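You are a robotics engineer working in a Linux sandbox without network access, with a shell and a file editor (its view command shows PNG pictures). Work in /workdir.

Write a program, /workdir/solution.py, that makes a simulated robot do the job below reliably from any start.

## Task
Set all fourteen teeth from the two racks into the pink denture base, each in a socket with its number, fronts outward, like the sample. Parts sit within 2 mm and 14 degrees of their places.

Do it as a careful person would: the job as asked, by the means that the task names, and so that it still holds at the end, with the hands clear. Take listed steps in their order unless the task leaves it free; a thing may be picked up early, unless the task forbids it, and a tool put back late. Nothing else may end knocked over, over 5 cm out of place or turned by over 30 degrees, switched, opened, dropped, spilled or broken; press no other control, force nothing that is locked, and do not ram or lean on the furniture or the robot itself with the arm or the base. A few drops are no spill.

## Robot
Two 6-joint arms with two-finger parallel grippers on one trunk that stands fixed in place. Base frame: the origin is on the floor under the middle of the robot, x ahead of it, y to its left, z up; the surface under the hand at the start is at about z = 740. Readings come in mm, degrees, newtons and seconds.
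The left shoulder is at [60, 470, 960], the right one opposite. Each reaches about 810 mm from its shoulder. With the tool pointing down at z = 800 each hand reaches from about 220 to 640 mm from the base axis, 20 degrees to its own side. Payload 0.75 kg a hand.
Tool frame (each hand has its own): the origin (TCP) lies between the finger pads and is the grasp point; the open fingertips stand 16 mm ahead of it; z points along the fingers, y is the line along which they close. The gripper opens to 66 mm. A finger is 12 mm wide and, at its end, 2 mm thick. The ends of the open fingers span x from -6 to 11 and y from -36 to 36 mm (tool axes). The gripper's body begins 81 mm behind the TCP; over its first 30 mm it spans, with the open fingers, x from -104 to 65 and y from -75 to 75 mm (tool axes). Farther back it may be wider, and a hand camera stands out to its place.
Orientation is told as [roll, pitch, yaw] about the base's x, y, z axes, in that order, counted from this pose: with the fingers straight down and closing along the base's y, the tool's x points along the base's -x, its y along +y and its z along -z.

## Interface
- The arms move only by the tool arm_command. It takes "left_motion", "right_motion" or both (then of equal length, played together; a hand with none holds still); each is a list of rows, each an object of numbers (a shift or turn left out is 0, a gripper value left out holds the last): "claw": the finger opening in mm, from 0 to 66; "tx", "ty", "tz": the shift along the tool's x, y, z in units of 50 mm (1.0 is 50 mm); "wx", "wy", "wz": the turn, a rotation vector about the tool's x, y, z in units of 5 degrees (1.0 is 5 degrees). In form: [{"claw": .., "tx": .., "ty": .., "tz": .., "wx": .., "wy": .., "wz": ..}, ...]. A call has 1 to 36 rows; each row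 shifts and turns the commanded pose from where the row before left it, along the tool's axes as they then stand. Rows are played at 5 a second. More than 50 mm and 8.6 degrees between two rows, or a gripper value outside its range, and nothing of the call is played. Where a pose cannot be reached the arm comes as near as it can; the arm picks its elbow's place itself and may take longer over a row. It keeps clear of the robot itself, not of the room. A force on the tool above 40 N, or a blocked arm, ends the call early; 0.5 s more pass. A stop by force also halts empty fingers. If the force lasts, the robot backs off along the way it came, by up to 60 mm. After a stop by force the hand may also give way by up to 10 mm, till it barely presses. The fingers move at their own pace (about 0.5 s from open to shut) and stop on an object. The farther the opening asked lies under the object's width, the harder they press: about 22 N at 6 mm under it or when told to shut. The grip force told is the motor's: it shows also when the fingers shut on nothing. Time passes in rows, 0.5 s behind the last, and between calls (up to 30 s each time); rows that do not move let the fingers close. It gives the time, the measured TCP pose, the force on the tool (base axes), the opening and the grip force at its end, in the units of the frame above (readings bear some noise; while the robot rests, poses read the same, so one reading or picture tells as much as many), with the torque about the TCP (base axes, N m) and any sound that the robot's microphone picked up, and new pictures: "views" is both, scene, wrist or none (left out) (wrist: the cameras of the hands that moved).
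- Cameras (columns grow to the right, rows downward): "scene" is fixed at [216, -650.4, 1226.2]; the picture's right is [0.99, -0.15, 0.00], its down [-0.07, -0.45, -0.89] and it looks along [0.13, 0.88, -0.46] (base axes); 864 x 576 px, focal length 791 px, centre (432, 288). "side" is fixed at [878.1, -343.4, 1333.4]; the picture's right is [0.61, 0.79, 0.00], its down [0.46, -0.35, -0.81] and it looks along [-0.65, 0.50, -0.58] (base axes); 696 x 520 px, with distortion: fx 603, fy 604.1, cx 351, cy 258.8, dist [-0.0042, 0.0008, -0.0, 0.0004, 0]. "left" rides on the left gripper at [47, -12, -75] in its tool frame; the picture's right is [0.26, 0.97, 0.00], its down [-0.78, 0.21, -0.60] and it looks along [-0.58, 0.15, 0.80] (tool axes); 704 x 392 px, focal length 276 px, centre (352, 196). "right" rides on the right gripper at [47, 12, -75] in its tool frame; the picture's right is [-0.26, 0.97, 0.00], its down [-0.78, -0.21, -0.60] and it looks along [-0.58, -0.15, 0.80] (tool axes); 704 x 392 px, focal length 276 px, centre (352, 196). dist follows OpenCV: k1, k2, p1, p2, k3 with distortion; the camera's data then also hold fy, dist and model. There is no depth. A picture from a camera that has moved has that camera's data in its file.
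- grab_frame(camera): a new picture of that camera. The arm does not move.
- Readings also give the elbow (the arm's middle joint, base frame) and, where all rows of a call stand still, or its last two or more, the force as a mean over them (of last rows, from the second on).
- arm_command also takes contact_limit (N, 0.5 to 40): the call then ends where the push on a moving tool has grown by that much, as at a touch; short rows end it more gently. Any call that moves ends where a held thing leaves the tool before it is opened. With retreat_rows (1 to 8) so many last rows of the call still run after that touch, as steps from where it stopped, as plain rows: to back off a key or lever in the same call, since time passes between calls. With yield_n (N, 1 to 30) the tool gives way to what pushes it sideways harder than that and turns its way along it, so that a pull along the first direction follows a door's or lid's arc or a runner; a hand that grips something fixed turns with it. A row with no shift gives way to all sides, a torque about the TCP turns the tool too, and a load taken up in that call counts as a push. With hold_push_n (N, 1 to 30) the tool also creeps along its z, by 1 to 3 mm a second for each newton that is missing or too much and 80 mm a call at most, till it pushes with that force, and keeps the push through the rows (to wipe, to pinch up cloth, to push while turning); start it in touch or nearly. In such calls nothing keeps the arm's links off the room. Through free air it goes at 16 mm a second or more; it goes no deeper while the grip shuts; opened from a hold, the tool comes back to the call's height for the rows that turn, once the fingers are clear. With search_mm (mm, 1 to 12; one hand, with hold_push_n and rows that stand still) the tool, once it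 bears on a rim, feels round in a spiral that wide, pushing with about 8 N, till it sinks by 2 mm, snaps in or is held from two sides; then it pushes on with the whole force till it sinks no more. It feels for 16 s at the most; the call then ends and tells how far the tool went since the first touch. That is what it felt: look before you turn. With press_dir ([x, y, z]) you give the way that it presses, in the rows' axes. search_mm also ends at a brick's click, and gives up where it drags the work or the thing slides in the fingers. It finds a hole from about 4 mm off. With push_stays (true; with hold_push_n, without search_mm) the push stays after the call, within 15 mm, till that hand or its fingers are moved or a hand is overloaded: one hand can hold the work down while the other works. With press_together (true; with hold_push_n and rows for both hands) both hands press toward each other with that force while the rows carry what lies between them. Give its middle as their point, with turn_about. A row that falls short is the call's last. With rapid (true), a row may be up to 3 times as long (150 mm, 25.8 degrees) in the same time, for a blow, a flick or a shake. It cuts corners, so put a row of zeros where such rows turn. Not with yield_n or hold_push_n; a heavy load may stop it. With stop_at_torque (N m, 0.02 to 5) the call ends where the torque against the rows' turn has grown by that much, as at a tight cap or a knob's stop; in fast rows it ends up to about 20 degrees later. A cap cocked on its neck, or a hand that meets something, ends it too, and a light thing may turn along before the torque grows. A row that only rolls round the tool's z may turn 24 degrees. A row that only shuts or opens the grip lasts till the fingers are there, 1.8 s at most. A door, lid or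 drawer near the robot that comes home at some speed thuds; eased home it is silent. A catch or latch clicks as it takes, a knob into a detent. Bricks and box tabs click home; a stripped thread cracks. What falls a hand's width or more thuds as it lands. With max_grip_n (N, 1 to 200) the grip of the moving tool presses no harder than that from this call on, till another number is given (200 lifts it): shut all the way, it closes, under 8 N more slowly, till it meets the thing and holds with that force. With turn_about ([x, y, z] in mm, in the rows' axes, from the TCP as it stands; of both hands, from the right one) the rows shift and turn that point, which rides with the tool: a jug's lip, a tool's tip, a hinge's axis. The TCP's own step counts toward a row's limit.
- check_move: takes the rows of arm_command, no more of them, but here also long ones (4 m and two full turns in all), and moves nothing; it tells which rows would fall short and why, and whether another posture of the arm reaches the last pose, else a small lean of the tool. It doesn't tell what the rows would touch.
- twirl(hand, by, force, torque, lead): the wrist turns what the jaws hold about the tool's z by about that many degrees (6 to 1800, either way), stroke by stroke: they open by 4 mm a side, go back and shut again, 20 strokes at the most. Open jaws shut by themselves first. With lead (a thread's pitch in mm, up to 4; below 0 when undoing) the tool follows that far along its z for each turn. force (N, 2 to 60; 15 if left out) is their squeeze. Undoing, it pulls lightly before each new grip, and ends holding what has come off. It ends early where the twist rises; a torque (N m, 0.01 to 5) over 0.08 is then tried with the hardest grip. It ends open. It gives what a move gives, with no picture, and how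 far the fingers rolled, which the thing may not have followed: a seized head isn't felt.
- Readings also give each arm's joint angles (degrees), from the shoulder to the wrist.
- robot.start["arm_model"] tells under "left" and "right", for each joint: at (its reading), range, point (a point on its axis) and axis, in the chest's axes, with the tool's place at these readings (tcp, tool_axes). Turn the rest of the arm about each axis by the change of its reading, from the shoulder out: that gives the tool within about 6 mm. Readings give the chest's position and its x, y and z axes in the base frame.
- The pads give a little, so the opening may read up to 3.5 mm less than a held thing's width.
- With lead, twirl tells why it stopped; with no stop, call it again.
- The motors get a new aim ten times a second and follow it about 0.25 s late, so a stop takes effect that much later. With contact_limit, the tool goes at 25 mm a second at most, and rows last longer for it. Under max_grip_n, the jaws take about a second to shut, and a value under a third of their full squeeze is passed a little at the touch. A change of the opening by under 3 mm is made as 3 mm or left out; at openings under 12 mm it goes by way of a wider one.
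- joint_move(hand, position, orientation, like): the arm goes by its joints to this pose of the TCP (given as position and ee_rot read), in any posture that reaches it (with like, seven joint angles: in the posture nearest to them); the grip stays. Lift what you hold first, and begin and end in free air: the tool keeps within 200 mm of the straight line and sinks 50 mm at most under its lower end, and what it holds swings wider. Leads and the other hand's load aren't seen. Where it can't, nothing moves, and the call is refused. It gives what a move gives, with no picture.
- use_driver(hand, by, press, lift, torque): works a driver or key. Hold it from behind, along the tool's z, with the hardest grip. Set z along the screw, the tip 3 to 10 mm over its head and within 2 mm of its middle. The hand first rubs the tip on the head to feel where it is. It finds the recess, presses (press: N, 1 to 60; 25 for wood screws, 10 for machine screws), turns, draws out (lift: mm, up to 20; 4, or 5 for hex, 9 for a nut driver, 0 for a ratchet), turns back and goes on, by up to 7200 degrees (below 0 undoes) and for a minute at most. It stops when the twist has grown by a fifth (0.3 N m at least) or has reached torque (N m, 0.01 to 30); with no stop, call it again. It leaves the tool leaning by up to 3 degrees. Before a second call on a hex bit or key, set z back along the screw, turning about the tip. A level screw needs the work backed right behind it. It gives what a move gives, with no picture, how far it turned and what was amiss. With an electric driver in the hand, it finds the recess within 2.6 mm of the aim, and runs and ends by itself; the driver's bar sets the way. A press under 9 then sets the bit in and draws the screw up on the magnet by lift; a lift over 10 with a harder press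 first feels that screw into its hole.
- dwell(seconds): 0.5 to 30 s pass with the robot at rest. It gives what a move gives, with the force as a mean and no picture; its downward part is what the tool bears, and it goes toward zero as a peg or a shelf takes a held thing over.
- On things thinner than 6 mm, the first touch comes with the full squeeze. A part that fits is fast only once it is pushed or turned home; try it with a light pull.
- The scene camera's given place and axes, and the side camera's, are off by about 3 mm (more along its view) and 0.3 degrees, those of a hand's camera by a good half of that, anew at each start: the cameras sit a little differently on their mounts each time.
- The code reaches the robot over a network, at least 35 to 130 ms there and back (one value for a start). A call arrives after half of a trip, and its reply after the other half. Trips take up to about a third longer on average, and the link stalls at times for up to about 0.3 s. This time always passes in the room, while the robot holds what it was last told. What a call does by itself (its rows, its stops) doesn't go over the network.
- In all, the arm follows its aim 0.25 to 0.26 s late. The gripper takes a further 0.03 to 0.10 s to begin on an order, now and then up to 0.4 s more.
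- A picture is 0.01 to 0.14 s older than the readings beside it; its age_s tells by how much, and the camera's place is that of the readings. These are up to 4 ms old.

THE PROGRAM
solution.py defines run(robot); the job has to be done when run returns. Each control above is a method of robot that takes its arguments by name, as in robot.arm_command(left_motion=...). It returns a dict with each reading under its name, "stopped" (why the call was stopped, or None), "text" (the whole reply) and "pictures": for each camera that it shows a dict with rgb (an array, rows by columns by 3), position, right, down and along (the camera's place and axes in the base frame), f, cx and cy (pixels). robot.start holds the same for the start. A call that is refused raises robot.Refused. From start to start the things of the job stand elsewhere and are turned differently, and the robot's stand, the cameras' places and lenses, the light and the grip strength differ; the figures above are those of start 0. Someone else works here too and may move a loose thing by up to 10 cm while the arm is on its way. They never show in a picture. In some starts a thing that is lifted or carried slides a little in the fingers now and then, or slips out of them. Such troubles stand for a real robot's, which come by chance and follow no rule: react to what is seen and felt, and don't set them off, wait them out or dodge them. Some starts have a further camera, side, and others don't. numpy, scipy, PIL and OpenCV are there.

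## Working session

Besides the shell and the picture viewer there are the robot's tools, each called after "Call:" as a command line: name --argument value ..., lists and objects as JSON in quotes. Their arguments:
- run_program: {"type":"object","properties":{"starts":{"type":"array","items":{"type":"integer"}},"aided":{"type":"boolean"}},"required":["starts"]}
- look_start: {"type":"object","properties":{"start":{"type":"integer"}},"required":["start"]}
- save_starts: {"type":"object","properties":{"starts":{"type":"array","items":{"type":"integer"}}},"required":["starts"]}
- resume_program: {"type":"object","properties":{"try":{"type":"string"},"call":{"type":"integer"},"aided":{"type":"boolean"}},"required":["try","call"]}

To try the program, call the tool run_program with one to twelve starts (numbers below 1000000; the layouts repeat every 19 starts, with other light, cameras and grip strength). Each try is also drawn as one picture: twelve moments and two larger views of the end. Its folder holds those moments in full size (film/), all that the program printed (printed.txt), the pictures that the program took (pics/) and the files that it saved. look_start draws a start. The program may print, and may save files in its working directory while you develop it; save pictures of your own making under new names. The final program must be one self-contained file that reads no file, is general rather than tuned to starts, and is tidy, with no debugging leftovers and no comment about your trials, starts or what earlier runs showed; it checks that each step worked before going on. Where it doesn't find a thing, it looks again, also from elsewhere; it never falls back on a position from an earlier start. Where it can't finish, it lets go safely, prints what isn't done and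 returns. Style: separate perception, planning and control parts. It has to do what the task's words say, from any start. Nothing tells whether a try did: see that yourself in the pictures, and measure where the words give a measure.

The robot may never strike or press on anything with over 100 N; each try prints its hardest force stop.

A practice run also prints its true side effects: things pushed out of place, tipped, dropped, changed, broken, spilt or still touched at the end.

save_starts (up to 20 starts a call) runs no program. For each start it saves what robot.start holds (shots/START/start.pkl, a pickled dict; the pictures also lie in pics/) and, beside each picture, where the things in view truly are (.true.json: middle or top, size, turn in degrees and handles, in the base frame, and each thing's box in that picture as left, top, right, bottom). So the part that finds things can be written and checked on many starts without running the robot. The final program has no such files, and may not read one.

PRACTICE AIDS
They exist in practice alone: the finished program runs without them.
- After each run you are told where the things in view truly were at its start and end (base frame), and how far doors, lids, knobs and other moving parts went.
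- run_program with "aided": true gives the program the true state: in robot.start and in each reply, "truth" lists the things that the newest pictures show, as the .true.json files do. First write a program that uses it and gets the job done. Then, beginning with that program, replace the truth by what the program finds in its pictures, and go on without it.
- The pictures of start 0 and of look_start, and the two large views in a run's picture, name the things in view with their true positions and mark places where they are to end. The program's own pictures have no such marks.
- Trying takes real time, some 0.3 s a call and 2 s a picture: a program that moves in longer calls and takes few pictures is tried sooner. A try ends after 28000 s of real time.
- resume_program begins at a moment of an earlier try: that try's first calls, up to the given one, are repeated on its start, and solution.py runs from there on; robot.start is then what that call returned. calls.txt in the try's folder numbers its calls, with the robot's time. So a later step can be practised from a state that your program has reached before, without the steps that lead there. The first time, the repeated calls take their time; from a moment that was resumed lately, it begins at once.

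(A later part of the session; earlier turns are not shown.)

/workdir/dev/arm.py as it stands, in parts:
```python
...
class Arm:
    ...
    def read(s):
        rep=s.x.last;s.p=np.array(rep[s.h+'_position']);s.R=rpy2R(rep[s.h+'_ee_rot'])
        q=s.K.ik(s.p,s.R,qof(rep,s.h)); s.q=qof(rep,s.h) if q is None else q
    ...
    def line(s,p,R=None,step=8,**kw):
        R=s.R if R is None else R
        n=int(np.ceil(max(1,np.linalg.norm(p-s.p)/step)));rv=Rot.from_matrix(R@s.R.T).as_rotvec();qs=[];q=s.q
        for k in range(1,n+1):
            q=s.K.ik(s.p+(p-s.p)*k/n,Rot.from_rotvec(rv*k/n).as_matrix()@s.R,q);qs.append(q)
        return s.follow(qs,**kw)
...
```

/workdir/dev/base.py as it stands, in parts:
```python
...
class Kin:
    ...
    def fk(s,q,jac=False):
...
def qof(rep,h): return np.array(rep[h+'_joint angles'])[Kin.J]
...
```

View /workdir/out/a.png

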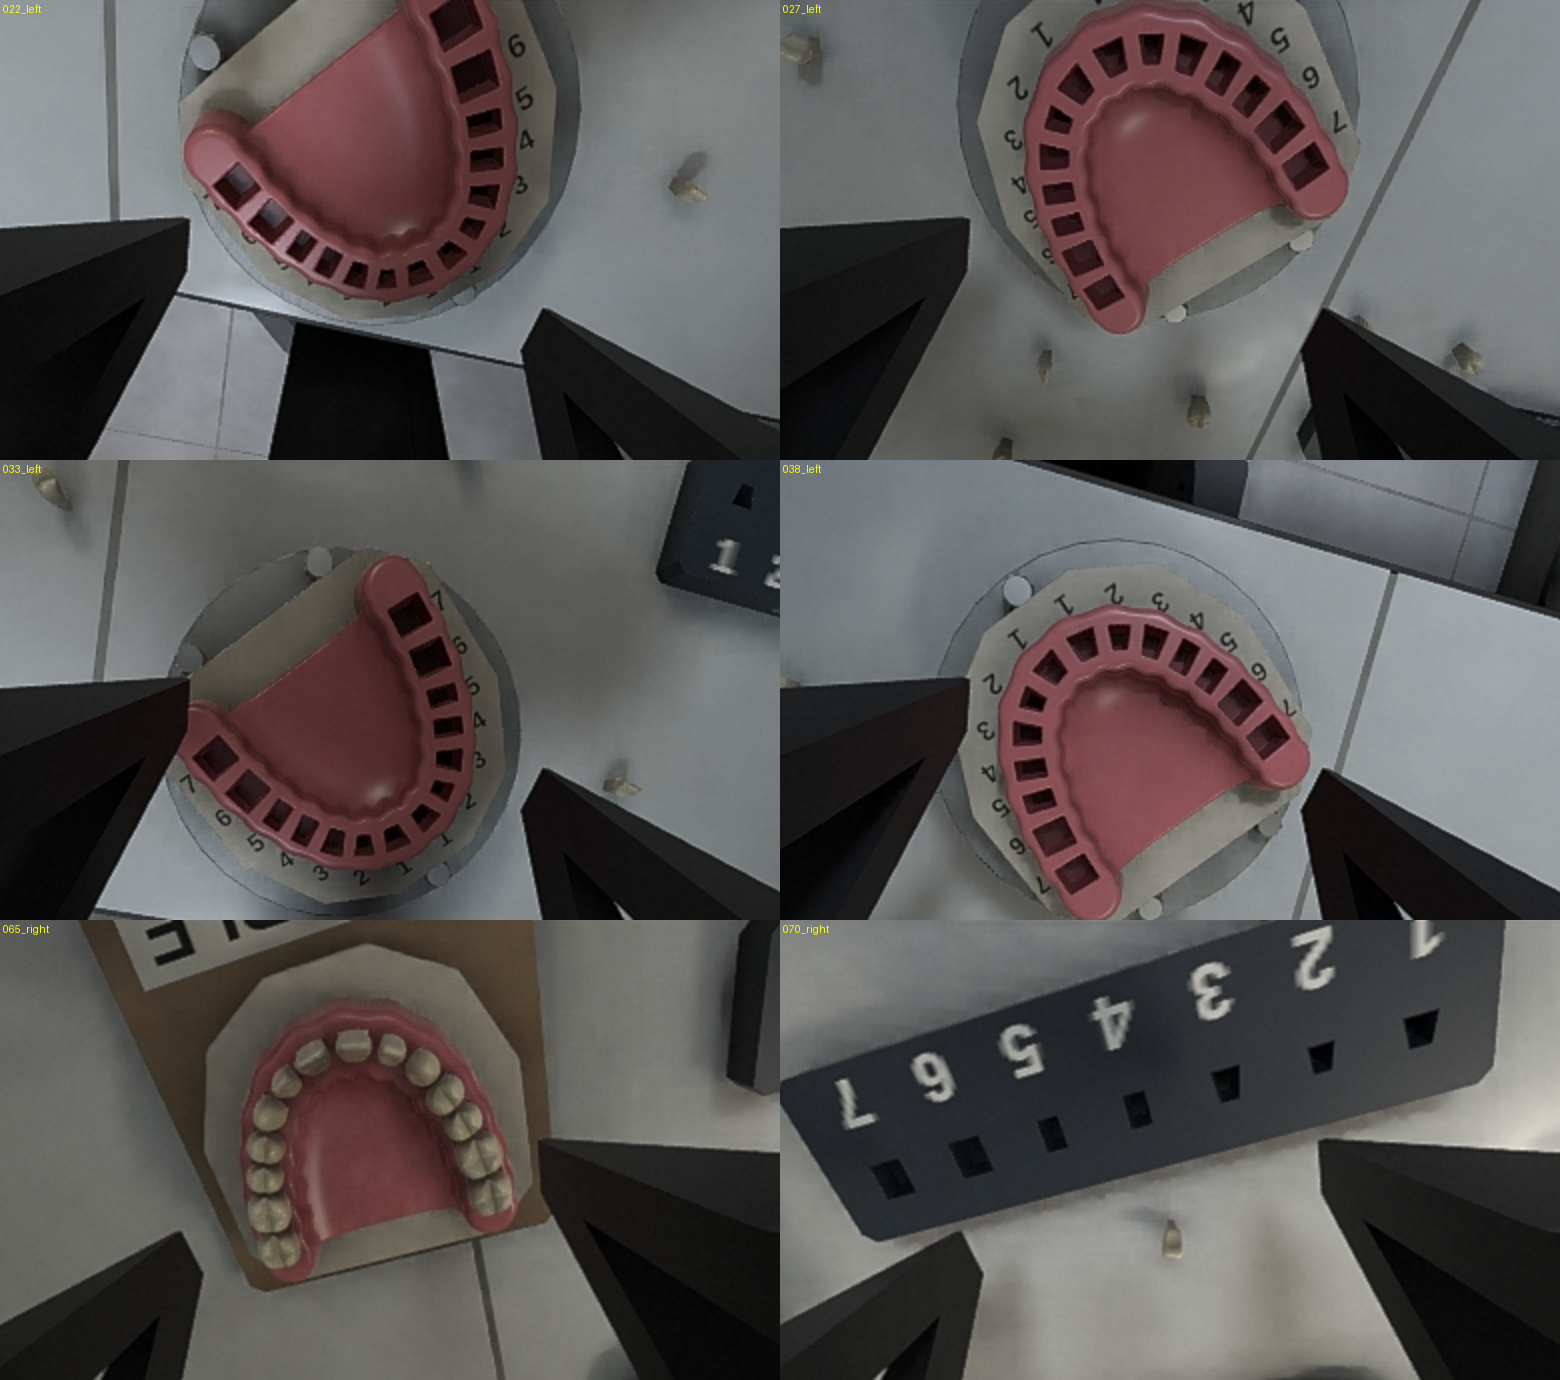

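```bash
cd /workdir; cat > dev/v.py <<'E'
import cv2
from scipy.optimize import least_squares
from scipy import ndimage as ndi
np.set_printoptions(suppress=True,linewidth=200,precision=2,formatter={'float':lambda v:'%6.2f'%v})
TEETH=('central incisor','lateral incisor','canine','premolar','molar')
def camRT(P): 
    return Rot.from_matrix(np.array([P['right'],P['down'],P['along']]).T).as_matrix(),np.array(P['position'],float)
def proj(P,R,t,X):
    c=(np.atleast_2d(X)-t)@R
    return np.c_[P['cx']+P['f']*c[:,0]/c[:,2],P['cy']+P['f']*c[:,1]/c[:,2]]-0.5,c[:,2]
def blobs(rgb):
    a=cv2.GaussianBlur(rgb.astype(np.float32),(0,0),0.8)+6
    y=np.log(a[...,1]/a[...,2]); bg=cv2.medianBlur(np.clip(y*400+128,0,255).astype(np.uint8),31).astype(np.float32); y=y-(bg-128)/400
    m=(y>0.06)&(a[...,1]>35)&(a[...,0]<1.2*a[...,1])&(a[...,0]>0.97*a[...,1])
    n,lab,st,c=cv2.connectedComponentsWithStats(m.astype(np.uint8))
    return [(c[i],st[i,4]) for i in range(1,n) if 8<st[i,4]<900]
def alltruth(L):
    th={}
    for d in L:
        for t in d.get('truth',[]): th[(t['name'],tuple(t['centre']))]=t
    return list(th.values())
def pert(R,t,x): return Rot.from_rotvec(np.radians(x[:3])).as_matrix()@R,t+x[3:6]
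E
cat > dev/a4.py <<'E'
exec(open('dev/base.py').read());exec(open('dev/v.py').read())
out=[]
for s in (0,6,7):
  L=pickle.load(open(f'runs/005_start{s}/log.pkl','rb'))
  T=np.array([t['centre'] for t in alltruth(L) if t['name'] in TEETH]); T[:,2]=749.5
  for i,d in enumerate(L):
    if d['tag']!='cal': continue
    h=d['hand'];P=d['pictures'][h];R,t=camRT(P)
    B=np.array([b[0] for b in blobs(P['rgb'])])
    if len(B)<5: continue
    best=None
    rng=np.random.default_rng(0); tcp=np.array(d[h+'_position'])
    for k in range(1500):
        w=rng.normal(0,3,3); Rw=Rot.from_rotvec(np.radians(w)).as_matrix(); x=np.r_[w,Rw@(t-tcp)+tcp-t+rng.normal(0,2,3)]
        uv,z=proj(P,*pert(R,t,x),T); D=np.linalg.norm(uv[:,None]-B[None],axis=2).min(1)
        sc=np.exp(-D**2/50).sum()
        if best is None or sc>best[0]: best=(sc,x)
    x=best[1]
    for thr in (8,5,3):
        uv,z=proj(P,*pert(R,t,x),T); D=np.linalg.norm(uv[:,None]-B[None],axis=2); m=D.min(1)<thr; j=D.argmin(1)[m]
        f=lambda x:np.r_[(proj(P,*pert(R,t,x),T[m])[0]-B[j]).ravel(),x[3:]/30]
        r=least_squares(f,x,loss='soft_l1');x=r.x
    if m.sum()<5: continue
    Rw=Rot.from_rotvec(np.radians(x[:3])).as_matrix(); dtcp=Rw@(tcp-t)+t+x[3:]-tcp
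    q=qof(d,h); sg=1 if h=='right' else -1; Rz=Rot.from_euler('z',-sg*q[0],degrees=True).as_matrix()
    print(s,h[0],'%2d %.1f'%(m.sum(),np.sqrt(np.mean(r.fun[:-3]**2))),np.round(q).astype(int),'rot(arm)',Rz@x[:3],'tcp(arm)',Rz@dtcp)
    out.append((s,i,h,T[m],B[j]))
pickle.dump(out,open('out/cal.pkl','wb'))
E
python3 dev/a4.py
```

```text
0 l  5 0.5 [  53   36   77  -21   51 -102] rot(arm) [  0.90   0.10  -1.11] tcp(arm) [ -1.43  -1.07   5.08]
0 l  8 0.7 [ 39  18  98  -8  52 -13] rot(arm) [  0.96   0.04  -1.23] tcp(arm) [ -2.13  -1.02   3.85]
0 l 13 0.4 [ 54  38  73  -9  80 -17] rot(arm) [  0.48  -0.17  -1.06] tcp(arm) [ -0.95  -0.74   3.62]
0 l 11 0.3 [ 48  53  31  -8 108 -12] rot(arm) [  0.60  -0.37  -0.86] tcp(arm) [ -1.09  -1.05   3.03]
0 l  9 0.5 [ 44  44  58  -1  78 -50] rot(arm) [  0.31  -0.11  -0.98] tcp(arm) [ -0.87   1.06   3.49]
0 l 13 0.3 [ 34  14  98  -2  67 -60] rot(arm) [  0.40  -0.28  -1.06] tcp(arm) [ -2.36   1.02   3.42]
0 l  9 0.4 [ 45  60  26   5 108 -13] rot(arm) [  0.23  -0.13  -0.81] tcp(arm) [ -0.10   0.78   3.80]
0 l 13 0.5 [ 46  -2 122  -7  47 -29] rot(arm) [  0.94  -0.59  -1.14] tcp(arm) [ -3.54  -0.93   1.21]
0 l  7 0.3 [ 59  40  63 -10  72 108] rot(arm) [  0.86  -0.35  -1.09] tcp(arm) [ -1.69  -2.56   4.16]
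0 l  9 0.4 [48 45 59 15 76 63] rot(arm) [  1.01  -0.56  -0.92] tcp(arm) [ -1.43  -0.92   2.16]
0 l  9 0.8 [ 48  14 110 -22  69 -43] rot(arm) [  0.11  -0.31  -1.12] tcp(arm) [ -1.28  -0.37   1.87]
0 l  8 0.2 [ 42  23  95 -21  78 -40] rot(arm) [  0.08  -0.48  -1.18] tcp(arm) [ -2.52   0.76   2.77]
0 l 11 0.4 [ 44  49  43 -18  87 -92] rot(arm) [  0.33  -0.06  -0.97] tcp(arm) [ -0.79   0.31   3.71]
0 l  9 0.3 [35 30 79  9 89 -7] rot(arm) [  0.38  -0.07  -0.89] tcp(arm) [ -0.75   0.50   4.12]
0 r 10 0.3 [ 35   0 116   2  62 -64] rot(arm) [  1.89   0.73  -0.58] tcp(arm) [ -1.39   0.19  -0.25]
0 r  5 0.4 [ 36  33  80 -22  76 -59] rot(arm) [  2.20   0.51  -0.81] tcp(arm) [ -5.76  -2.71  -1.10]
0 r  6 0.3 [ 46   3 118   4  47  18] rot(arm) [  1.47   0.74  -0.82] tcp(arm) [ -3.01  -0.71   1.78]
0 r 11 0.4 [ 35  37  61  13  81 -35] rot(arm) [  1.82   0.31   0.01] tcp(arm) [ -3.91  -1.74   4.59]
0 r 14 0.3 [ 52  24  81  -6  70 -20] rot(arm) [  1.82   0.71  -0.39] tcp(arm) [ -4.63  -1.41  -0.31]
0 r 11 0.5 [ 40  55  38  -5 102 -57] rot(arm) [  2.68   0.31   0.13] tcp(arm) [ -3.62  -1.98  -1.99]
0 r 10 0.9 [60 37 74 -6 84  5] rot(arm) [  1.04  -0.21  -0.48] tcp(arm) [ -5.82   0.88  -3.21]
0 r  6 0.6 [ 38  21  92 -17  81 -29] rot(arm) [  1.62   0.36  -0.98] tcp(arm) [ -7.49   1.23   1.27]
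0 r 10 0.4 [  36   42   60    6   75 -115] rot(arm) [  2.09   0.66   0.02] tcp(arm) [ -1.78  -3.48   1.84]
0 r  6 0.2 [ 37  38  64 -18  87 -99] rot(arm) [  1.93   1.25  -0.35] tcp(arm) [ -2.83  -2.23   0.82]
0 r 12 0.6 [ 40  12 106 -14  61 -42] rot(arm) [  1.93   0.99  -0.85] tcp(arm) [ -4.36  -2.49   0.14]
0 r 13 0.3 [ 33  48  48   5  86 -57] rot(arm) [  2.31   0.64   0.19] tcp(arm) [ -1.90  -2.93   1.94]
6 l  7 0.3 [  53   37   76  -21   52 -102] rot(arm) [  2.10  -0.65  -3.27] tcp(arm) [  4.65  -7.74   0.69]
6 l  6 0.7 [ 39  18  98  -8  52 -13] rot(arm) [  3.02  -0.54  -3.24] tcp(arm) [  4.43  -4.76   4.07]
6 l  7 0.3 [ 54  38  72  -9  80 -18] rot(arm) [  1.56   0.08  -3.17] tcp(arm) [  6.36  -1.66   2.39]
6 l  9 0.3 [ 48  53  31  -8 108 -12] rot(arm) [  1.73  -0.49  -2.39] tcp(arm) [  3.91  -1.66   0.46]
6 l  7 0.4 [ 45  44  58  -1  78 -50] rot(arm) [  1.62  -0.51  -2.89] tcp(arm) [  5.43  -2.09   0.42]
6 l 11 0.3 [ 34  14  97  -2  67 -60] rot(arm) [  1.89  -0.58  -3.08] tcp(arm) [  5.46  -2.42   2.58]
6 l  8 0.3 [ 45  59  28   5 107 -13] rot(arm) [  1.64  -1.20  -2.31] tcp(arm) [  2.91  -1.50  -3.48]
6 l 12 0.3 [ 46  -2 122  -7  46 -29] rot(arm) [  2.37  -0.41  -3.15] tcp(arm) [  6.23  -3.78   4.99]
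6 l 10 0.3 [ 59  40  62 -10  72 107] rot(arm) [  2.56  -0.03  -3.21] tcp(arm) [  1.58  -4.24  -0.84]
6 l  9 0.4 [48 45 58 15 77 63] rot(arm) [  3.00  -0.45  -2.59] tcp(arm) [  1.42  -2.10  -3.87]
6 l  9 0.7 [ 48  14 109 -22  69 -43] rot(arm) [  0.11   0.83  -3.76] tcp(arm) [  9.21   0.93   5.38]
6 l 10 0.6 [ 41  23  95 -21  78 -40] rot(arm) [  1.00   0.18  -3.42] tcp(arm) [  7.35  -1.05   2.22]
6 l  7 0.3 [ 45  48  43 -18  87 -92] rot(arm) [  1.56  -0.70  -2.65] tcp(arm) [  3.13  -3.91  -0.12]
6 l 10 0.2 [35 30 78 10 89 -7] rot(arm) [  1.61  -1.09  -3.01] tcp(arm) [  3.62   0.09  -1.78]
6 r  6 0.3 [ 35  37  61  13  81 -35] rot(arm) [ -1.06   2.06   1.08] tcp(arm) [ -1.39   0.82   4.06]
6 r  6 0.5 [ 52  25  81  -6  70 -20] rot(arm) [ -0.26   2.17   1.40] tcp(arm) [ -1.59  -2.26  -1.24]
6 r  8 0.4 [ 40  56  36  -5 103 -57] rot(arm) [ -0.27   0.54   1.38] tcp(arm) [ -4.69  -0.72  -0.40]
6 r  6 0.8 [60 37 74 -6 84  5] rot(arm) [ -1.34   0.42   1.92] tcp(arm) [ -6.88  -1.67  -6.08]
6 r  5 0.6 [  36   42   59    6   75 -115] rot(arm) [ -0.62  -0.54   1.62] tcp(arm) [ -8.29  -2.40  -1.70]
6 r  7 0.5 [ 33  49  47   5  87 -56] rot(arm) [ -0.90   0.85   1.36] tcp(arm) [ -4.19  -0.12   2.06]
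7 l  7 0.3 [  54   37   76  -21   52 -103] rot(arm) [  5.59   4.06  -4.74] tcp(arm) [  3.11   6.08  -0.04]
7 l  8 0.4 [ 39  18  98  -7  52 -13] rot(arm) [  4.75   3.33  -5.89] tcp(arm) [  2.81   8.55  -2.80]
7 l  7 0.5 [ 54  38  72  -9  80 -18] rot(arm) [  3.53   3.73  -5.25] tcp(arm) [  1.43  12.38   2.42]
7 l  8 0.3 [ 48  53  32  -8 107 -12] rot(arm) [  3.29   4.73  -3.29] tcp(arm) [ -3.93   8.47  -3.13]
7 l  9 0.3 [ 44  44  58  -1  77 -51] rot(arm) [  3.87   2.55  -5.22] tcp(arm) [  1.38   9.51  -2.56]
7 l 12 0.3 [ 34  14  98  -2  67 -60] rot(arm) [  4.17   3.10  -5.84] tcp(arm) [  1.94   7.96  -1.81]
7 l 12 0.4 [ 46  -2 122  -7  47 -30] rot(arm) [  4.86   1.89  -6.11] tcp(arm) [ 10.19  10.03   3.96]
7 l  7 0.4 [ 59  40  63 -10  72 107] rot(arm) [  4.57   3.68  -4.89] tcp(arm) [ -3.13  10.16   0.11]
7 l  6 0.3 [48 45 59 15 77 63] rot(arm) [  4.13   2.15  -6.04] tcp(arm) [ -4.31   8.75  -6.00]
7 l  5 0.3 [ 47  14 110 -22  68 -44] rot(arm) [  3.63   3.99  -5.52] tcp(arm) [  5.14  12.76   3.79]
7 l  6 0.4 [ 41  23  95 -20  78 -40] rot(arm) [  3.46   4.12  -5.11] tcp(arm) [  5.57  11.26   5.42]
7 l  8 0.3 [ 44  48  44 -17  86 -92] rot(arm) [  3.87   4.05  -3.45] tcp(arm) [  1.93   7.89   0.70]
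7 l  9 0.4 [35 30 79 10 88 -7] rot(arm) [  2.98   2.42  -5.99] tcp(arm) [ -0.66  10.19  -1.87]
7 r  8 0.2 [ 35   1 115   2  62 -64] rot(arm) [  2.11   2.31  -1.92] tcp(arm) [  0.81  -3.18  -1.81]
7 r  5 0.2 [ 36  33  80 -22  76 -60] rot(arm) [  2.21   1.08  -2.76] tcp(arm) [ -3.47  -6.26  -6.38]
7 r  7 0.3 [ 46   3 118   4  47  18] rot(arm) [  2.20   2.14  -1.96] tcp(arm) [ -2.13  -8.52  -3.17]
7 r  9 0.6 [ 35  37  62  13  81 -35] rot(arm) [  2.67   2.24  -0.91] tcp(arm) [  1.42  -6.15  -1.35]
7 r 11 0.5 [ 52  24  81  -6  70 -20] rot(arm) [  1.98   2.12  -1.88] tcp(arm) [ -2.67  -8.17  -2.27]
7 r  8 0.6 [ 40  55  37  -5 103 -57] rot(arm) [  1.92   1.67  -1.51] tcp(arm) [ -1.69  -5.22  -2.28]
7 r  6 0.2 [ 43  20 104 -21  63 -55] rot(arm) [  1.36   1.52  -3.08] tcp(arm) [ -3.45  -6.01  -4.04]
7 r  7 0.7 [60 37 74 -6 84  4] rot(arm) [  0.68   2.13  -2.17] tcp(arm) [ -4.57  -7.46  -2.95]
7 r 10 0.3 [  36   42   60    6   75 -115] rot(arm) [  2.27   2.06  -1.30] tcp(arm) [ -0.50  -2.58  -1.52]
7 r  6 0.3 [ 37  38  64 -18  87 -99] rot(arm) [  3.04   1.37  -2.15] tcp(arm) [ -3.31  -5.88  -8.47]
7 r  9 0.2 [ 40  12 106 -14  60 -42] rot(arm) [  1.96   2.04  -2.43] tcp(arm) [ -1.05  -7.05  -3.79]
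7 r 12 0.6 [ 33  49  47   6  87 -56] rot(arm) [  1.87   1.96  -1.14] tcp(arm) [  0.28  -3.54  -0.19]
```

```bash
cd /workdir; cat > dev/a5.py <<'E'
exec(open('dev/base.py').read());exec(open('dev/v.py').read())
cal=pickle.load(open('out/cal.pkl','rb'))
def model(K,d,h,x):
    q=qof(d,h);P=d['pictures'][h];R,t=camRT(P)
    p0,R0_,J=K.fk(q,True); g=-J[2]*180/np.pi/500
    dq=x[:6]+np.array([0,x[6]*g[1],x[7]*g[2],x[8]*g[3],x[9]*g[4],0])
    if 'q0' in d: dq=dq+x[10:16]*np.sign(d['qt']-d['q0'])
    p1,R1=K.fk(q+dq)
    Rc=R0_.T@R; tc=R0_.T@(t-p0)
    return R1@Rot.from_rotvec(np.radians(x[16:19])).as_matrix()@Rc, p1+R1@(tc+x[19:22])+x[22:25]
if __name__=='__main__':
  res={}
  for s in(0,6,7):
    L=pickle.load(open(f'runs/005_start{s}/log.pkl','rb'))
    for h in('left','right'):
        K=Kin(L[0]['arm_model'][h],np.array([0,0,960.])); C=[c for c in cal if c[0]==s and c[2]==h]
        for name,sig in (('off',[5]*6+[1e-3]*10+[.2]*3+[1.5]*3+[1e-3]*3),('off+rot',[5]*6+[1e-3]*10+[3]*3+[5]*3+[1e-3]*3),('off+flex',[5]*6+[3]*4+[1e-3]*6+[.2]*3+[1.5]*3+[1e-3]*3),('all',[5]*6+[3]*4+[.5]*6+[3]*3+[5]*3+[5]*3)):
            sig=np.array(sig)
            f=lambda z:np.concatenate([(proj(L[c[1]]['pictures'][h],*model(K,L[c[1]],h,z*sig),c[3])[0]-c[4]).ravel() for c in C]+[z*.5])
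            r=least_squares(f,np.zeros(25),loss='soft_l1');x=r.x*sig
            print(s,h,name,'%.2f'%np.sqrt(np.mean(r.fun[:-25]**2)),x[sig>1e-2] if name in('all','off+rot') else '')
        res[s,h]=x
  pickle.dump(res,open('out/calx.pkl','wb'))
E
python3 dev/a5.py
```

```text
0 left off 0.53 
0 left off+rot 0.53 [  0.17  -0.28   0.37  -0.52  -0.21  -1.31  -0.15  -0.21  -0.61   1.28  -1.21  -2.28]
0 left off+flex 0.53 
0 left all 0.52 [  0.15  -0.48   0.52  -0.54  -0.17  -0.82   0.11  -0.26   0.03   0.33   0.00   0.01   0.01  -0.02   0.01  -0.00  -0.13  -0.18  -0.10   1.27  -0.69  -2.25  -0.31  -0.23  -0.57]
0 right off 0.76 
0 right off+rot 0.76 [ -0.93  -0.13   0.00   2.03   0.88   0.88  -0.10  -0.11  -2.06   1.54  -2.34   0.13]
0 right off+flex 0.76 
0 right all 0.70 [ -0.58  -0.31   0.75   2.01   0.80   0.23   0.29  -1.26   0.60   1.64  -0.03  -0.03   0.02  -0.01   0.03  -0.01  -0.02  -0.15  -1.09   1.30  -0.37  -0.07   2.71  -2.44   0.71]
6 left off 0.88 
6 left off+rot 0.88 [  0.88   0.37  -0.33  -1.73  -0.57  -0.33  -0.31  -0.10   1.39  -0.45   2.07  -1.73]
6 left off+flex 0.76 
6 left all 0.68 [  0.60   0.98  -0.70  -1.79  -0.83  -1.09  -0.18   0.43   0.40  -0.44   0.00   0.02   0.01  -0.03  -0.00  -0.08  -0.21  -0.04   0.81  -1.01   2.22  -0.15  -2.76  -1.44   5.23]
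6 right off 0.77 
6 right off+rot 0.77 [ -0.19  -1.25   1.91  -0.30  -0.26  -1.48  -0.04   0.69  -0.06  -3.65   0.48   1.26]
6 right off+flex 0.65 
6 right all 0.57 [ -0.07   1.25   1.49  -0.53  -0.01  -0.66  -1.55  -0.48  -0.64   0.30  -0.18  -0.08  -0.02  -0.17   0.03  -0.28   0.15   0.08  -0.84  -0.99   1.86  -1.13   1.15  -0.15   0.46]
7 left off 2.90 
7 left off+rot 2.90 [  0.66   1.08  -1.99  -4.33   3.38  -0.44  -0.07   0.12   3.41  -1.60   4.62   2.88]
7 left off+flex 2.50 
7 left all 2.36 [  0.75  -1.95  -0.23  -4.33   4.38  -4.08   1.76  -2.05  -4.96  -8.34  -0.00  -0.14  -0.12   0.08  -0.01  -0.10  -0.31  -0.64  -0.26   2.11   0.48 -15.05   6.14  -2.80 -28.27]
7 right off 1.03 
7 right off+rot 1.03 [ -1.25  -0.34  -0.08   2.02   2.02  -4.70  -0.53   0.30   4.69  -3.95  -3.33   4.27]
7 right off+flex 1.00 
7 right all 0.62 [ -0.58  -1.09   0.98   2.13   2.25   0.09   0.59  -0.86  -1.14   0.18   0.03   0.03   0.02  -0.01   0.00   0.05   0.02  -0.01   0.45  -1.49  -1.73   1.35  10.17  -0.98  -2.33]
```

```bash
cd /workdir; cat > dev/a6.py <<'E'
__name__='x';exec(open('dev/a5.py').read())
res=pickle.load(open('out/calx.pkl','rb'))
S=10;N=1100
def rect(P,R,t,Rb,tb,z=0):
    g=(np.mgrid[0:N,0:N][::-1].reshape(2,-1).T-(N-1)/2)/S; g[:,1]*=-1
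    uv,_=proj(P,R,t,np.c_[g,np.full(len(g),z)]@Rb.T+tb); uv=uv.reshape(N,N,2).astype(np.float32)
    return cv2.remap(P['rgb'],uv[...,0],uv[...,1],cv2.INTER_CUBIC)
L=pickle.load(open('runs/005_start0/log.pkl','rb'));h='left';K=Kin(L[0]['arm_model'][h],np.array([0,0,960.]))
Rb=Rot.from_euler('z',-43,degrees=True).as_matrix();tb=np.array([324,70,804.])
ims=[rect(d['pictures'][h],*model(K,d,h,res[0,h]),Rb,tb) for d in L if d['tag']=='base']
m=np.median(ims,axis=0).astype(np.uint8)
m=cv2.convertScaleAbs(m,alpha=1.6)
for k in range(-5,6):
    cv2.line(m,(550+k*100,0),(550+k*100,N),(0,255,0),1);cv2.line(m,(0,550+k*100),(N,550+k*100),(0,255,0),1)
cv2.imwrite('out/a.png',m[100:1000,100:1000,::-1])
E
python3 dev/a6.py
```

```text
(no output)
```

View /workdir/out/a.png

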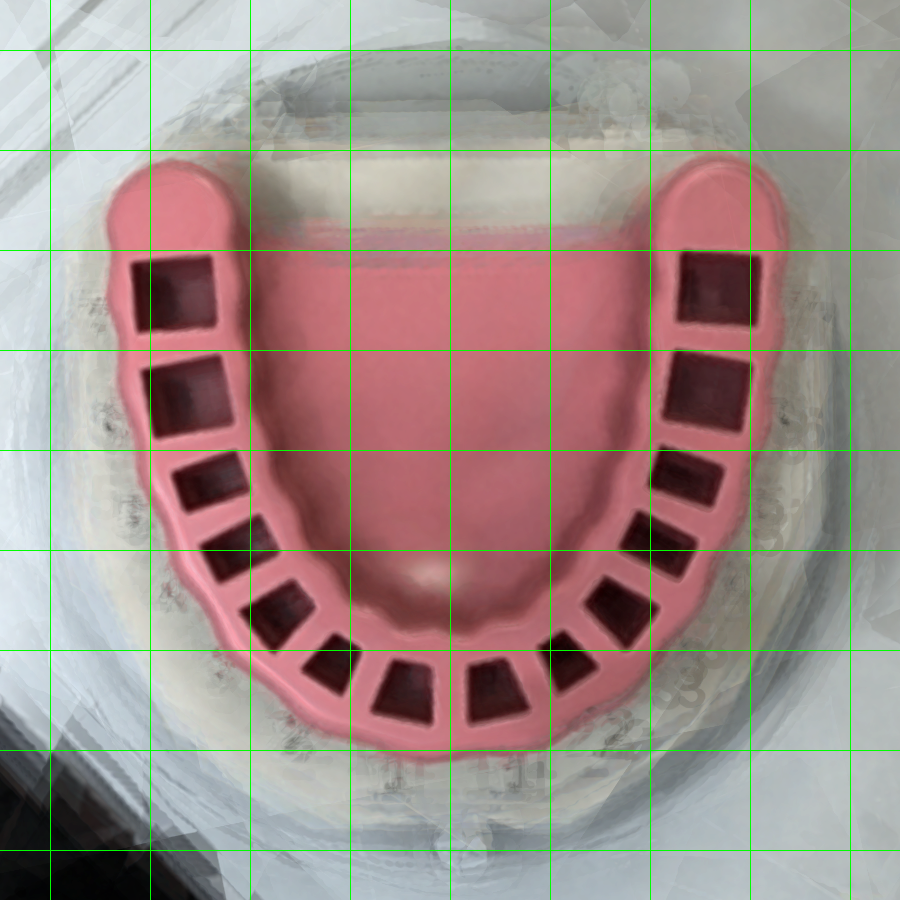

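```bash
cd /workdir; cat > dev/bs.py <<'E'
SOCK=np.array([[4.4,-23.9,12,5.9,6.1,4.3],[11.5,-21,33,4.9,4.8,3.4],[17,-15.9,53,6.3,4.9,3.5],[20.8,-9.5,63,7,4,4],[23.5,-2.7,71,6.7,4.1,4.1],[25.8,5.9,81,8,7.1,7.1],[27,16.2,88,8,7.1,7.1]])
def sock_edges(S):
    pts=[];nrm=[];idx=[]
    for side in(1,-1):
        for k,(x,y,a,d,wf,wb) in enumerate(S):
            a=np.radians(a);n=np.array([np.sin(a),-np.cos(a)]);t=np.array([np.cos(a),np.sin(a)]);c=np.array([x,y])
            C=[c+n*d/2-t*wf/2,c+n*d/2+t*wf/2,c-n*d/2+t*wb/2,c-n*d/2-t*wb/2]
            for i in range(4):
                p,q=C[i],C[(i+1)%4];e=(q-p)/np.linalg.norm(q-p);m=np.array([e[1],-e[0]])
                for u in(.25,.42,.58,.75):
                    pts.append((p+(q-p)*u)*[side,1]);nrm.append(m*[side,1]);idx.append(k+(7 if side<0 else 0))
    z=np.zeros((len(pts),1))
    return np.c_[pts,z],np.c_[nrm,z],np.array(idx)
def edge_search(P,F,R,t,X,Nn,rng):
    uv,z=proj(P,R,t,X);T=np.c_[-Nn[:,1],Nn[:,0],Nn[:,2]*0];u2,_=proj(P,R,t,X+T*.1);e=u2-uv;e/=np.linalg.norm(e,axis=1)[:,None]
    n=np.c_[e[:,1],-e[:,0]];n*=np.sign(((proj(P,R,t,X+Nn*.1)[0]-uv)*n).sum(1))[:,None]
    s=np.arange(-rng-1,rng+1.01,.25);g=uv[:,None]+s[None,:,None]*n[:,None]
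    v=ndi.map_coordinates(F,[g[...,1],g[...,0]],order=1,mode='nearest')
    d=v[:,6:]-v[:,:-6];s=s[3:-3];j=np.clip(d.argmax(1),1,len(s)-2);i=np.arange(len(j))
    a,b,c=d[i,j-1],d[i,j],d[i,j+1];off=s[j]+.25*np.clip((a-c)/(2*(a-2*b+c)-1e-9),-1,1)
    ok=(b>10)&(j>1)&(j<len(s)-2)&(uv[:,0]>4)&(uv[:,1]>4)&(uv[:,0]<F.shape[1]-5)&(uv[:,1]<F.shape[0]-5)&(v.min(1)>3)
    return uv+off[:,None]*n,n,ok
def featpink(rgb):
    a=cv2.GaussianBlur(rgb.astype(np.float32),(0,0),.6); return a[...,0]-a[...,1]
def fit_base(P,R,t,S,rngs=(5,3,2,1.5,1.5)):
    # R,t camera in base-local frame
    F=featpink(P['rgb']);X,Nn,_=sock_edges(S)
    for rng in rngs:
        m,n,ok=edge_search(P,F,R,t,X,Nn,rng)
        if ok.sum()<20: return None
        def f(x):
            Rw=Rot.from_rotvec(np.radians(x[:3])).as_matrix()
            return np.r_[((proj(P,Rw@R,Rw@t+x[3:],X[ok])[0]-m[ok])*n[ok]).sum(1),x*.01]
        r=least_squares(f,np.zeros(6),loss='cauchy',f_scale=rng/5);x=r.x;Rw=Rot.from_rotvec(np.radians(x[:3])).as_matrix();R,t=Rw@R,Rw@t+x[3:]
    return R,t,m,n,ok,r.fun[:-6]
def coarse_base(P,R,t,S,span=10):
    F=featpink(P['rgb']);X,Nn,_=sock_edges(S);best=None
    g=np.arange(-span,span+.1,.7)
    for dz in(-8,-4,0,4,8):
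      for yaw in range(-9,10,3):
        Rw=Rot.from_euler('z',yaw,degrees=True).as_matrix();tt=Rw@t*(1+dz/np.linalg.norm(t))
        a=proj(P,Rw@R,tt,X[::2]+Nn[::2]*.8)[0];b=proj(P,Rw@R,tt,X[::2]-Nn[::2]*.8)[0]
        Kk=np.zeros(F.shape,np.float32)
        for p,sg in((a,1),(b,-1)):
            p=np.round(p).astype(int);m=(p[:,0]>=0)&(p[:,0]<704)&(p[:,1]>=0)&(p[:,1]<392);np.add.at(Kk,(p[m,1],p[m,0]),sg)
        M=40;sc=cv2.matchTemplate(cv2.copyMakeBorder(F,M,M,M,M,cv2.BORDER_REPLICATE),Kk,cv2.TM_CCORR);_,v,_,loc=cv2.minMaxLoc(sc)
        if best is None or v>best[0]: best=(v,Rw@R,tt,np.array(loc)-M)
    _,R,t,d=best;z=(-t@R)[2]
    return R,t-R@np.r_[d*z/P['f'],0]
E
cat > dev/a7.py <<'E'
__name__='x';exec(open('dev/a5.py').read());exec(open('dev/bs.py').read())
res=pickle.load(open('out/calx.pkl','rb'))
V=[]
for s in(0,6,7):
    L=pickle.load(open(f'runs/005_start{s}/log.pkl','rb'));h='left';K=Kin(L[0]['arm_model'][h],np.array([0,0,960.]))
    b=[t for t in L[0]['truth'] if 'pink' in t['name']][0];Rb=Rot.from_euler('z',b['yaw'],degrees=True).as_matrix();tb=np.array(b['centre'][:2]+[804.])
    for i,d in enumerate(L):
        if d['tag']!='base': continue
        P=d['pictures'][h];R,t=model(K,d,h,res[s,h]);R,t=coarse_base(P,Rb.T@R,Rb.T@(t-tb),SOCK)
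        r=fit_base(P,R,t,SOCK)
        if r: V.append([s,i,P,*r,Rb,tb])
S=SOCK.copy()
for it in range(6):
    good=[v for v in V if v[7].sum()>120 and np.median(np.abs(v[8]))<.6]
    def f(x):
        X,_,_=sock_edges(x.reshape(7,6))
        return np.concatenate([((proj(v[2],v[3],v[4],X[v[7]])[0]-v[5][v[7]])*v[6][v[7]]).sum(1) for v in good])
    S=least_squares(f,S.ravel(),loss='cauchy',f_scale=.3).x.reshape(7,6)
    for v in V: v[3:9]=fit_base(v[2],v[3],v[4],S,(2,1.5)) or v[3:9]
    print(len(good),len(V),np.mean([np.median(np.abs(v[8])) for v in good]))
print(S); print([(int(v[7].sum()),round(float(np.median(np.abs(v[8]))),2)) for v in V])
pickle.dump((S,V),open('out/basefit.pkl','wb'))
E
time python3 dev/a7.py
```

```text
39 45 0.1663251316799124
39 45 0.15791997181567738
39 45 0.15744345008450844
39 45 0.15631337167726128
39 45 0.15532514683341436
39 45 0.1553614457958861
[[  4.33 -23.79  11.79   5.66   6.45   3.73]
 [ 11.51 -20.85  33.00   4.99   5.01   2.95]
 [ 16.90 -15.87  51.12   6.22   5.55   3.45]
 [ 20.88  -9.47  63.46   6.82   4.29   4.30]
 [ 23.70  -2.74  70.93   6.85   4.33   4.32]
 [ 25.91   5.77  79.45   8.04   7.06   7.12]
 [ 27.14  15.98  85.64   8.05   7.09   7.12]]
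[(85, 0.14), (200, 0.11), (163, 0.16), (189, 0.17), (181, 0.17), (217, 0.15), (186, 0.13), (95, 0.17), (117, 0.14), (105, 0.14), (164, 0.11), (187, 0.12), (208, 0.12), (187, 0.13), (166, 0.11), (95, 0.13), (109, 0.18), (190, 0.12), (173, 0.17), (175, 0.18), (211, 0.13), (220, 0.14), (168, 0.11), (151, 0.18), (168, 0.24), (189, 0.16), (207, 0.13), (216, 0.13), (215, 0.14), (204, 0.14), (163, 0.16), (149, 0.17), (179, 0.19), (213, 0.16), (218, 0.18), (210, 0.14), (164, 0.17), (136, 0.19), (138, 0.17), (184, 0.19), (207, 0.2), (208, 0.2), (210, 0.14), (202, 0.16), (160, 0.19)]
real	0m23.432s
user	0m24.911s
sys	0m2.255s
```

```bash
cd /workdir; cat > dev/a8.py <<'E'
__name__='x';exec(open('dev/a5.py').read());exec(open('dev/bs.py').read())
S,V=pickle.load(open('out/basefit.pkl','rb'));cal=pickle.load(open('out/cal.pkl','rb'))
X,_,_=sock_edges(S);res=pickle.load(open('out/calx.pkl','rb'))
for s in(0,6,7):
    L=pickle.load(open(f'runs/005_start{s}/log.pkl','rb'));h='left';K=Kin(L[0]['arm_model'][h],np.array([0,0,960.]))
    W=[v for v in V if v[0]==s]; C=[c for c in cal if c[0]==s and c[2]==h]
    for name,sig in (('off',[5]*6+[1e-3]*10+[.2]*3+[1.5]*3+[1e-3]*3),('off+flex',[5]*6+[3]*4+[1e-3]*6+[.2]*3+[1.5]*3+[1e-3]*3),('off+bl',[5]*6+[1e-3]*4+[.5]*6+[.2]*3+[1.5]*3+[1e-3]*3),('off+rot',[5]*6+[1e-3]*10+[3]*3+[5]*3+[1e-3]*3),('all',[5]*6+[3]*4+[.5]*6+[3]*3+[5]*3+[5]*3)):
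        sig=np.array(sig+[5,5,5,2,.01])
        def errs(z):
            x=z*sig;o=[]
            for v in W:
                R,t=model(K,L[v[1]],h,x);Rb=Rot.from_euler('z',x[28],degrees=True).as_matrix()@v[9];tb=v[10]+x[25:28]
                # base pose error seen from camera
                Rm,tm=Rb@v[3],Rb@v[4]*(1+x[29])+tb;Rw=R@Rm.T
                o.append(np.r_[np.degrees(Rot.from_matrix(Rw).as_rotvec()),Rw@(tb-tm)+t-tb])
            return np.array(o)
        f=lambda z:np.r_[(errs(z)/[.2,.2,.1,.15,.15,.15]).ravel(),z]
        r=least_squares(f,np.zeros(30),loss='soft_l1');x=r.x*sig;E=errs(r.x)
        print(s,name,np.sqrt((E**2).mean(0)),x[sig>5e-3] if name in('all','off') else '')
    if s==7:
        for v,e in zip(W,E): print(qof(L[v[1]],h),e)
E
time python3 dev/a8.py
```

```text
0 off [  0.25   0.46   0.11   0.11   0.11   0.16] [  0.19  -0.32   0.27  -0.57  -0.16  -0.68  -0.22  -0.11   0.01   0.22  -0.44  -0.84   0.17  -0.44   2.40   0.51  -0.02]
0 off+flex [  0.24   0.45   0.11   0.11   0.12   0.14] 
0 off+bl [  0.25   0.46   0.11   0.11   0.12   0.14] 
0 off+rot [  0.25   0.46   0.12   0.11   0.11   0.17] 
0 all [  0.24   0.45   0.11   0.10   0.13   0.14] [  0.19   0.44   0.23  -0.57  -0.14  -0.93  -0.68  -0.18  -0.32   0.32  -0.00  -0.01  -0.02  -0.01  -0.01  -0.00  -0.25  -0.14  -0.22   0.75  -0.86  -2.10  -0.23   0.41  -0.65   0.23  -0.41   0.65
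   0.48  -0.01]
6 off [  0.46   0.48   0.12   0.13   0.17   0.24] [  0.93   0.22  -0.52  -1.79  -0.61  -1.77  -0.16   0.07  -0.01  -1.77   2.04  -0.49   0.46  -0.24   2.59   0.00  -0.00]
6 off+flex [  0.46   0.48   0.12   0.12   0.17   0.23] 
6 off+bl [  0.44   0.48   0.09   0.12   0.17   0.21] 
6 off+rot [  0.45   0.47   0.12   0.13   0.17   0.24] 
6 all [  0.45   0.48   0.08   0.09   0.17   0.20] [  0.90  -0.34   0.23  -1.79  -0.58  -0.90   0.24  -0.88  -0.14   0.16  -0.00  -0.02  -0.04  -0.02   0.00  -0.07  -0.18   0.02   0.94  -1.47   2.77  -1.20  -0.10  -0.38  -2.18   0.10   0.38   2.18
  -0.09   0.00]
7 off [  0.43   0.43   0.10   0.41   0.30   0.34] [  0.35   0.86  -0.18  -4.09   2.91  -3.60  -0.14  -0.20  -0.00  -0.18   1.40   0.42  -5.89   8.97  -4.01   0.69  -0.00]
7 off+flex [  0.45   0.41   0.10   0.30   0.21   0.26] 
7 off+bl [  0.42   0.45   0.10   0.39   0.27   0.27] 
7 off+rot [  0.43   0.43   0.10   0.41   0.30   0.35] 
7 all [  0.45   0.41   0.09   0.30   0.22   0.24] [  0.46   3.66  -2.72  -4.10   2.53  -2.35  -1.63   3.23   1.85   0.03  -0.01  -0.02  -0.01  -0.03  -0.01   0.04  -0.18  -0.02   1.39  -0.30   2.41   3.95   2.52  -3.27   7.21  -2.52   3.27  -7.21
   0.42   0.00]
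[ 53.40  39.80  70.00  -0.20  70.10 -126.50] [ -0.12   0.24   0.00  -0.05  -0.09  -0.19]
[ 53.60  42.20  65.50   0.00  72.30 -81.60] [ -0.07   0.88  -0.13  -0.03  -0.04  -0.33]
[ 52.90  44.30  61.50  -0.10  74.10 -37.20] [  0.35   0.04   0.09  -0.27   0.15   0.11]
[ 51.60  45.40  59.60   0.10  75.10   6.50] [  0.49  -0.06   0.14  -0.03  -0.08  -0.03]
[ 50.60  44.30  62.00   0.00  73.80  50.30] [  0.12   0.99  -0.02  -0.08   0.02   0.01]
[ 50.20  41.70  66.80   0.10  71.50  95.30] [ -0.21  -0.07  -0.06   0.03   0.23  -0.03]
[ 50.90  39.60  70.80  -0.10  69.30 140.40] [  0.12   0.28   0.08   0.37  -0.04  -0.04]
[ 60.80  34.40  85.90 -28.40  50.20 -102.50] [  0.52  -0.41   0.02   0.10  -0.33   0.24]
[ 61.70  48.10  60.10 -24.20  80.20 -67.40] [ -0.84  -0.01  -0.14  -0.03  -0.03   0.03]
[ 44.60  62.00  33.30  17.90 102.40  45.60] [ -1.05  -0.03  -0.14   0.31  -0.09   0.34]
[ 41.50  43.90  68.60  26.50  71.30  76.90] [ -0.25  -0.28   0.07  -0.91   0.66  -0.62]
[ 44.60  31.50  91.20  26.90  42.20 116.80] [ -0.09   0.08   0.05   0.01   0.03   0.08]
[ 53.10  27.90  97.60  -6.50  29.60 -166.90] [ -0.18   0.10  -0.02   0.12   0.04   0.03]
real	0m40.861s
user	0m40.857s
sys	0m0.172s
```

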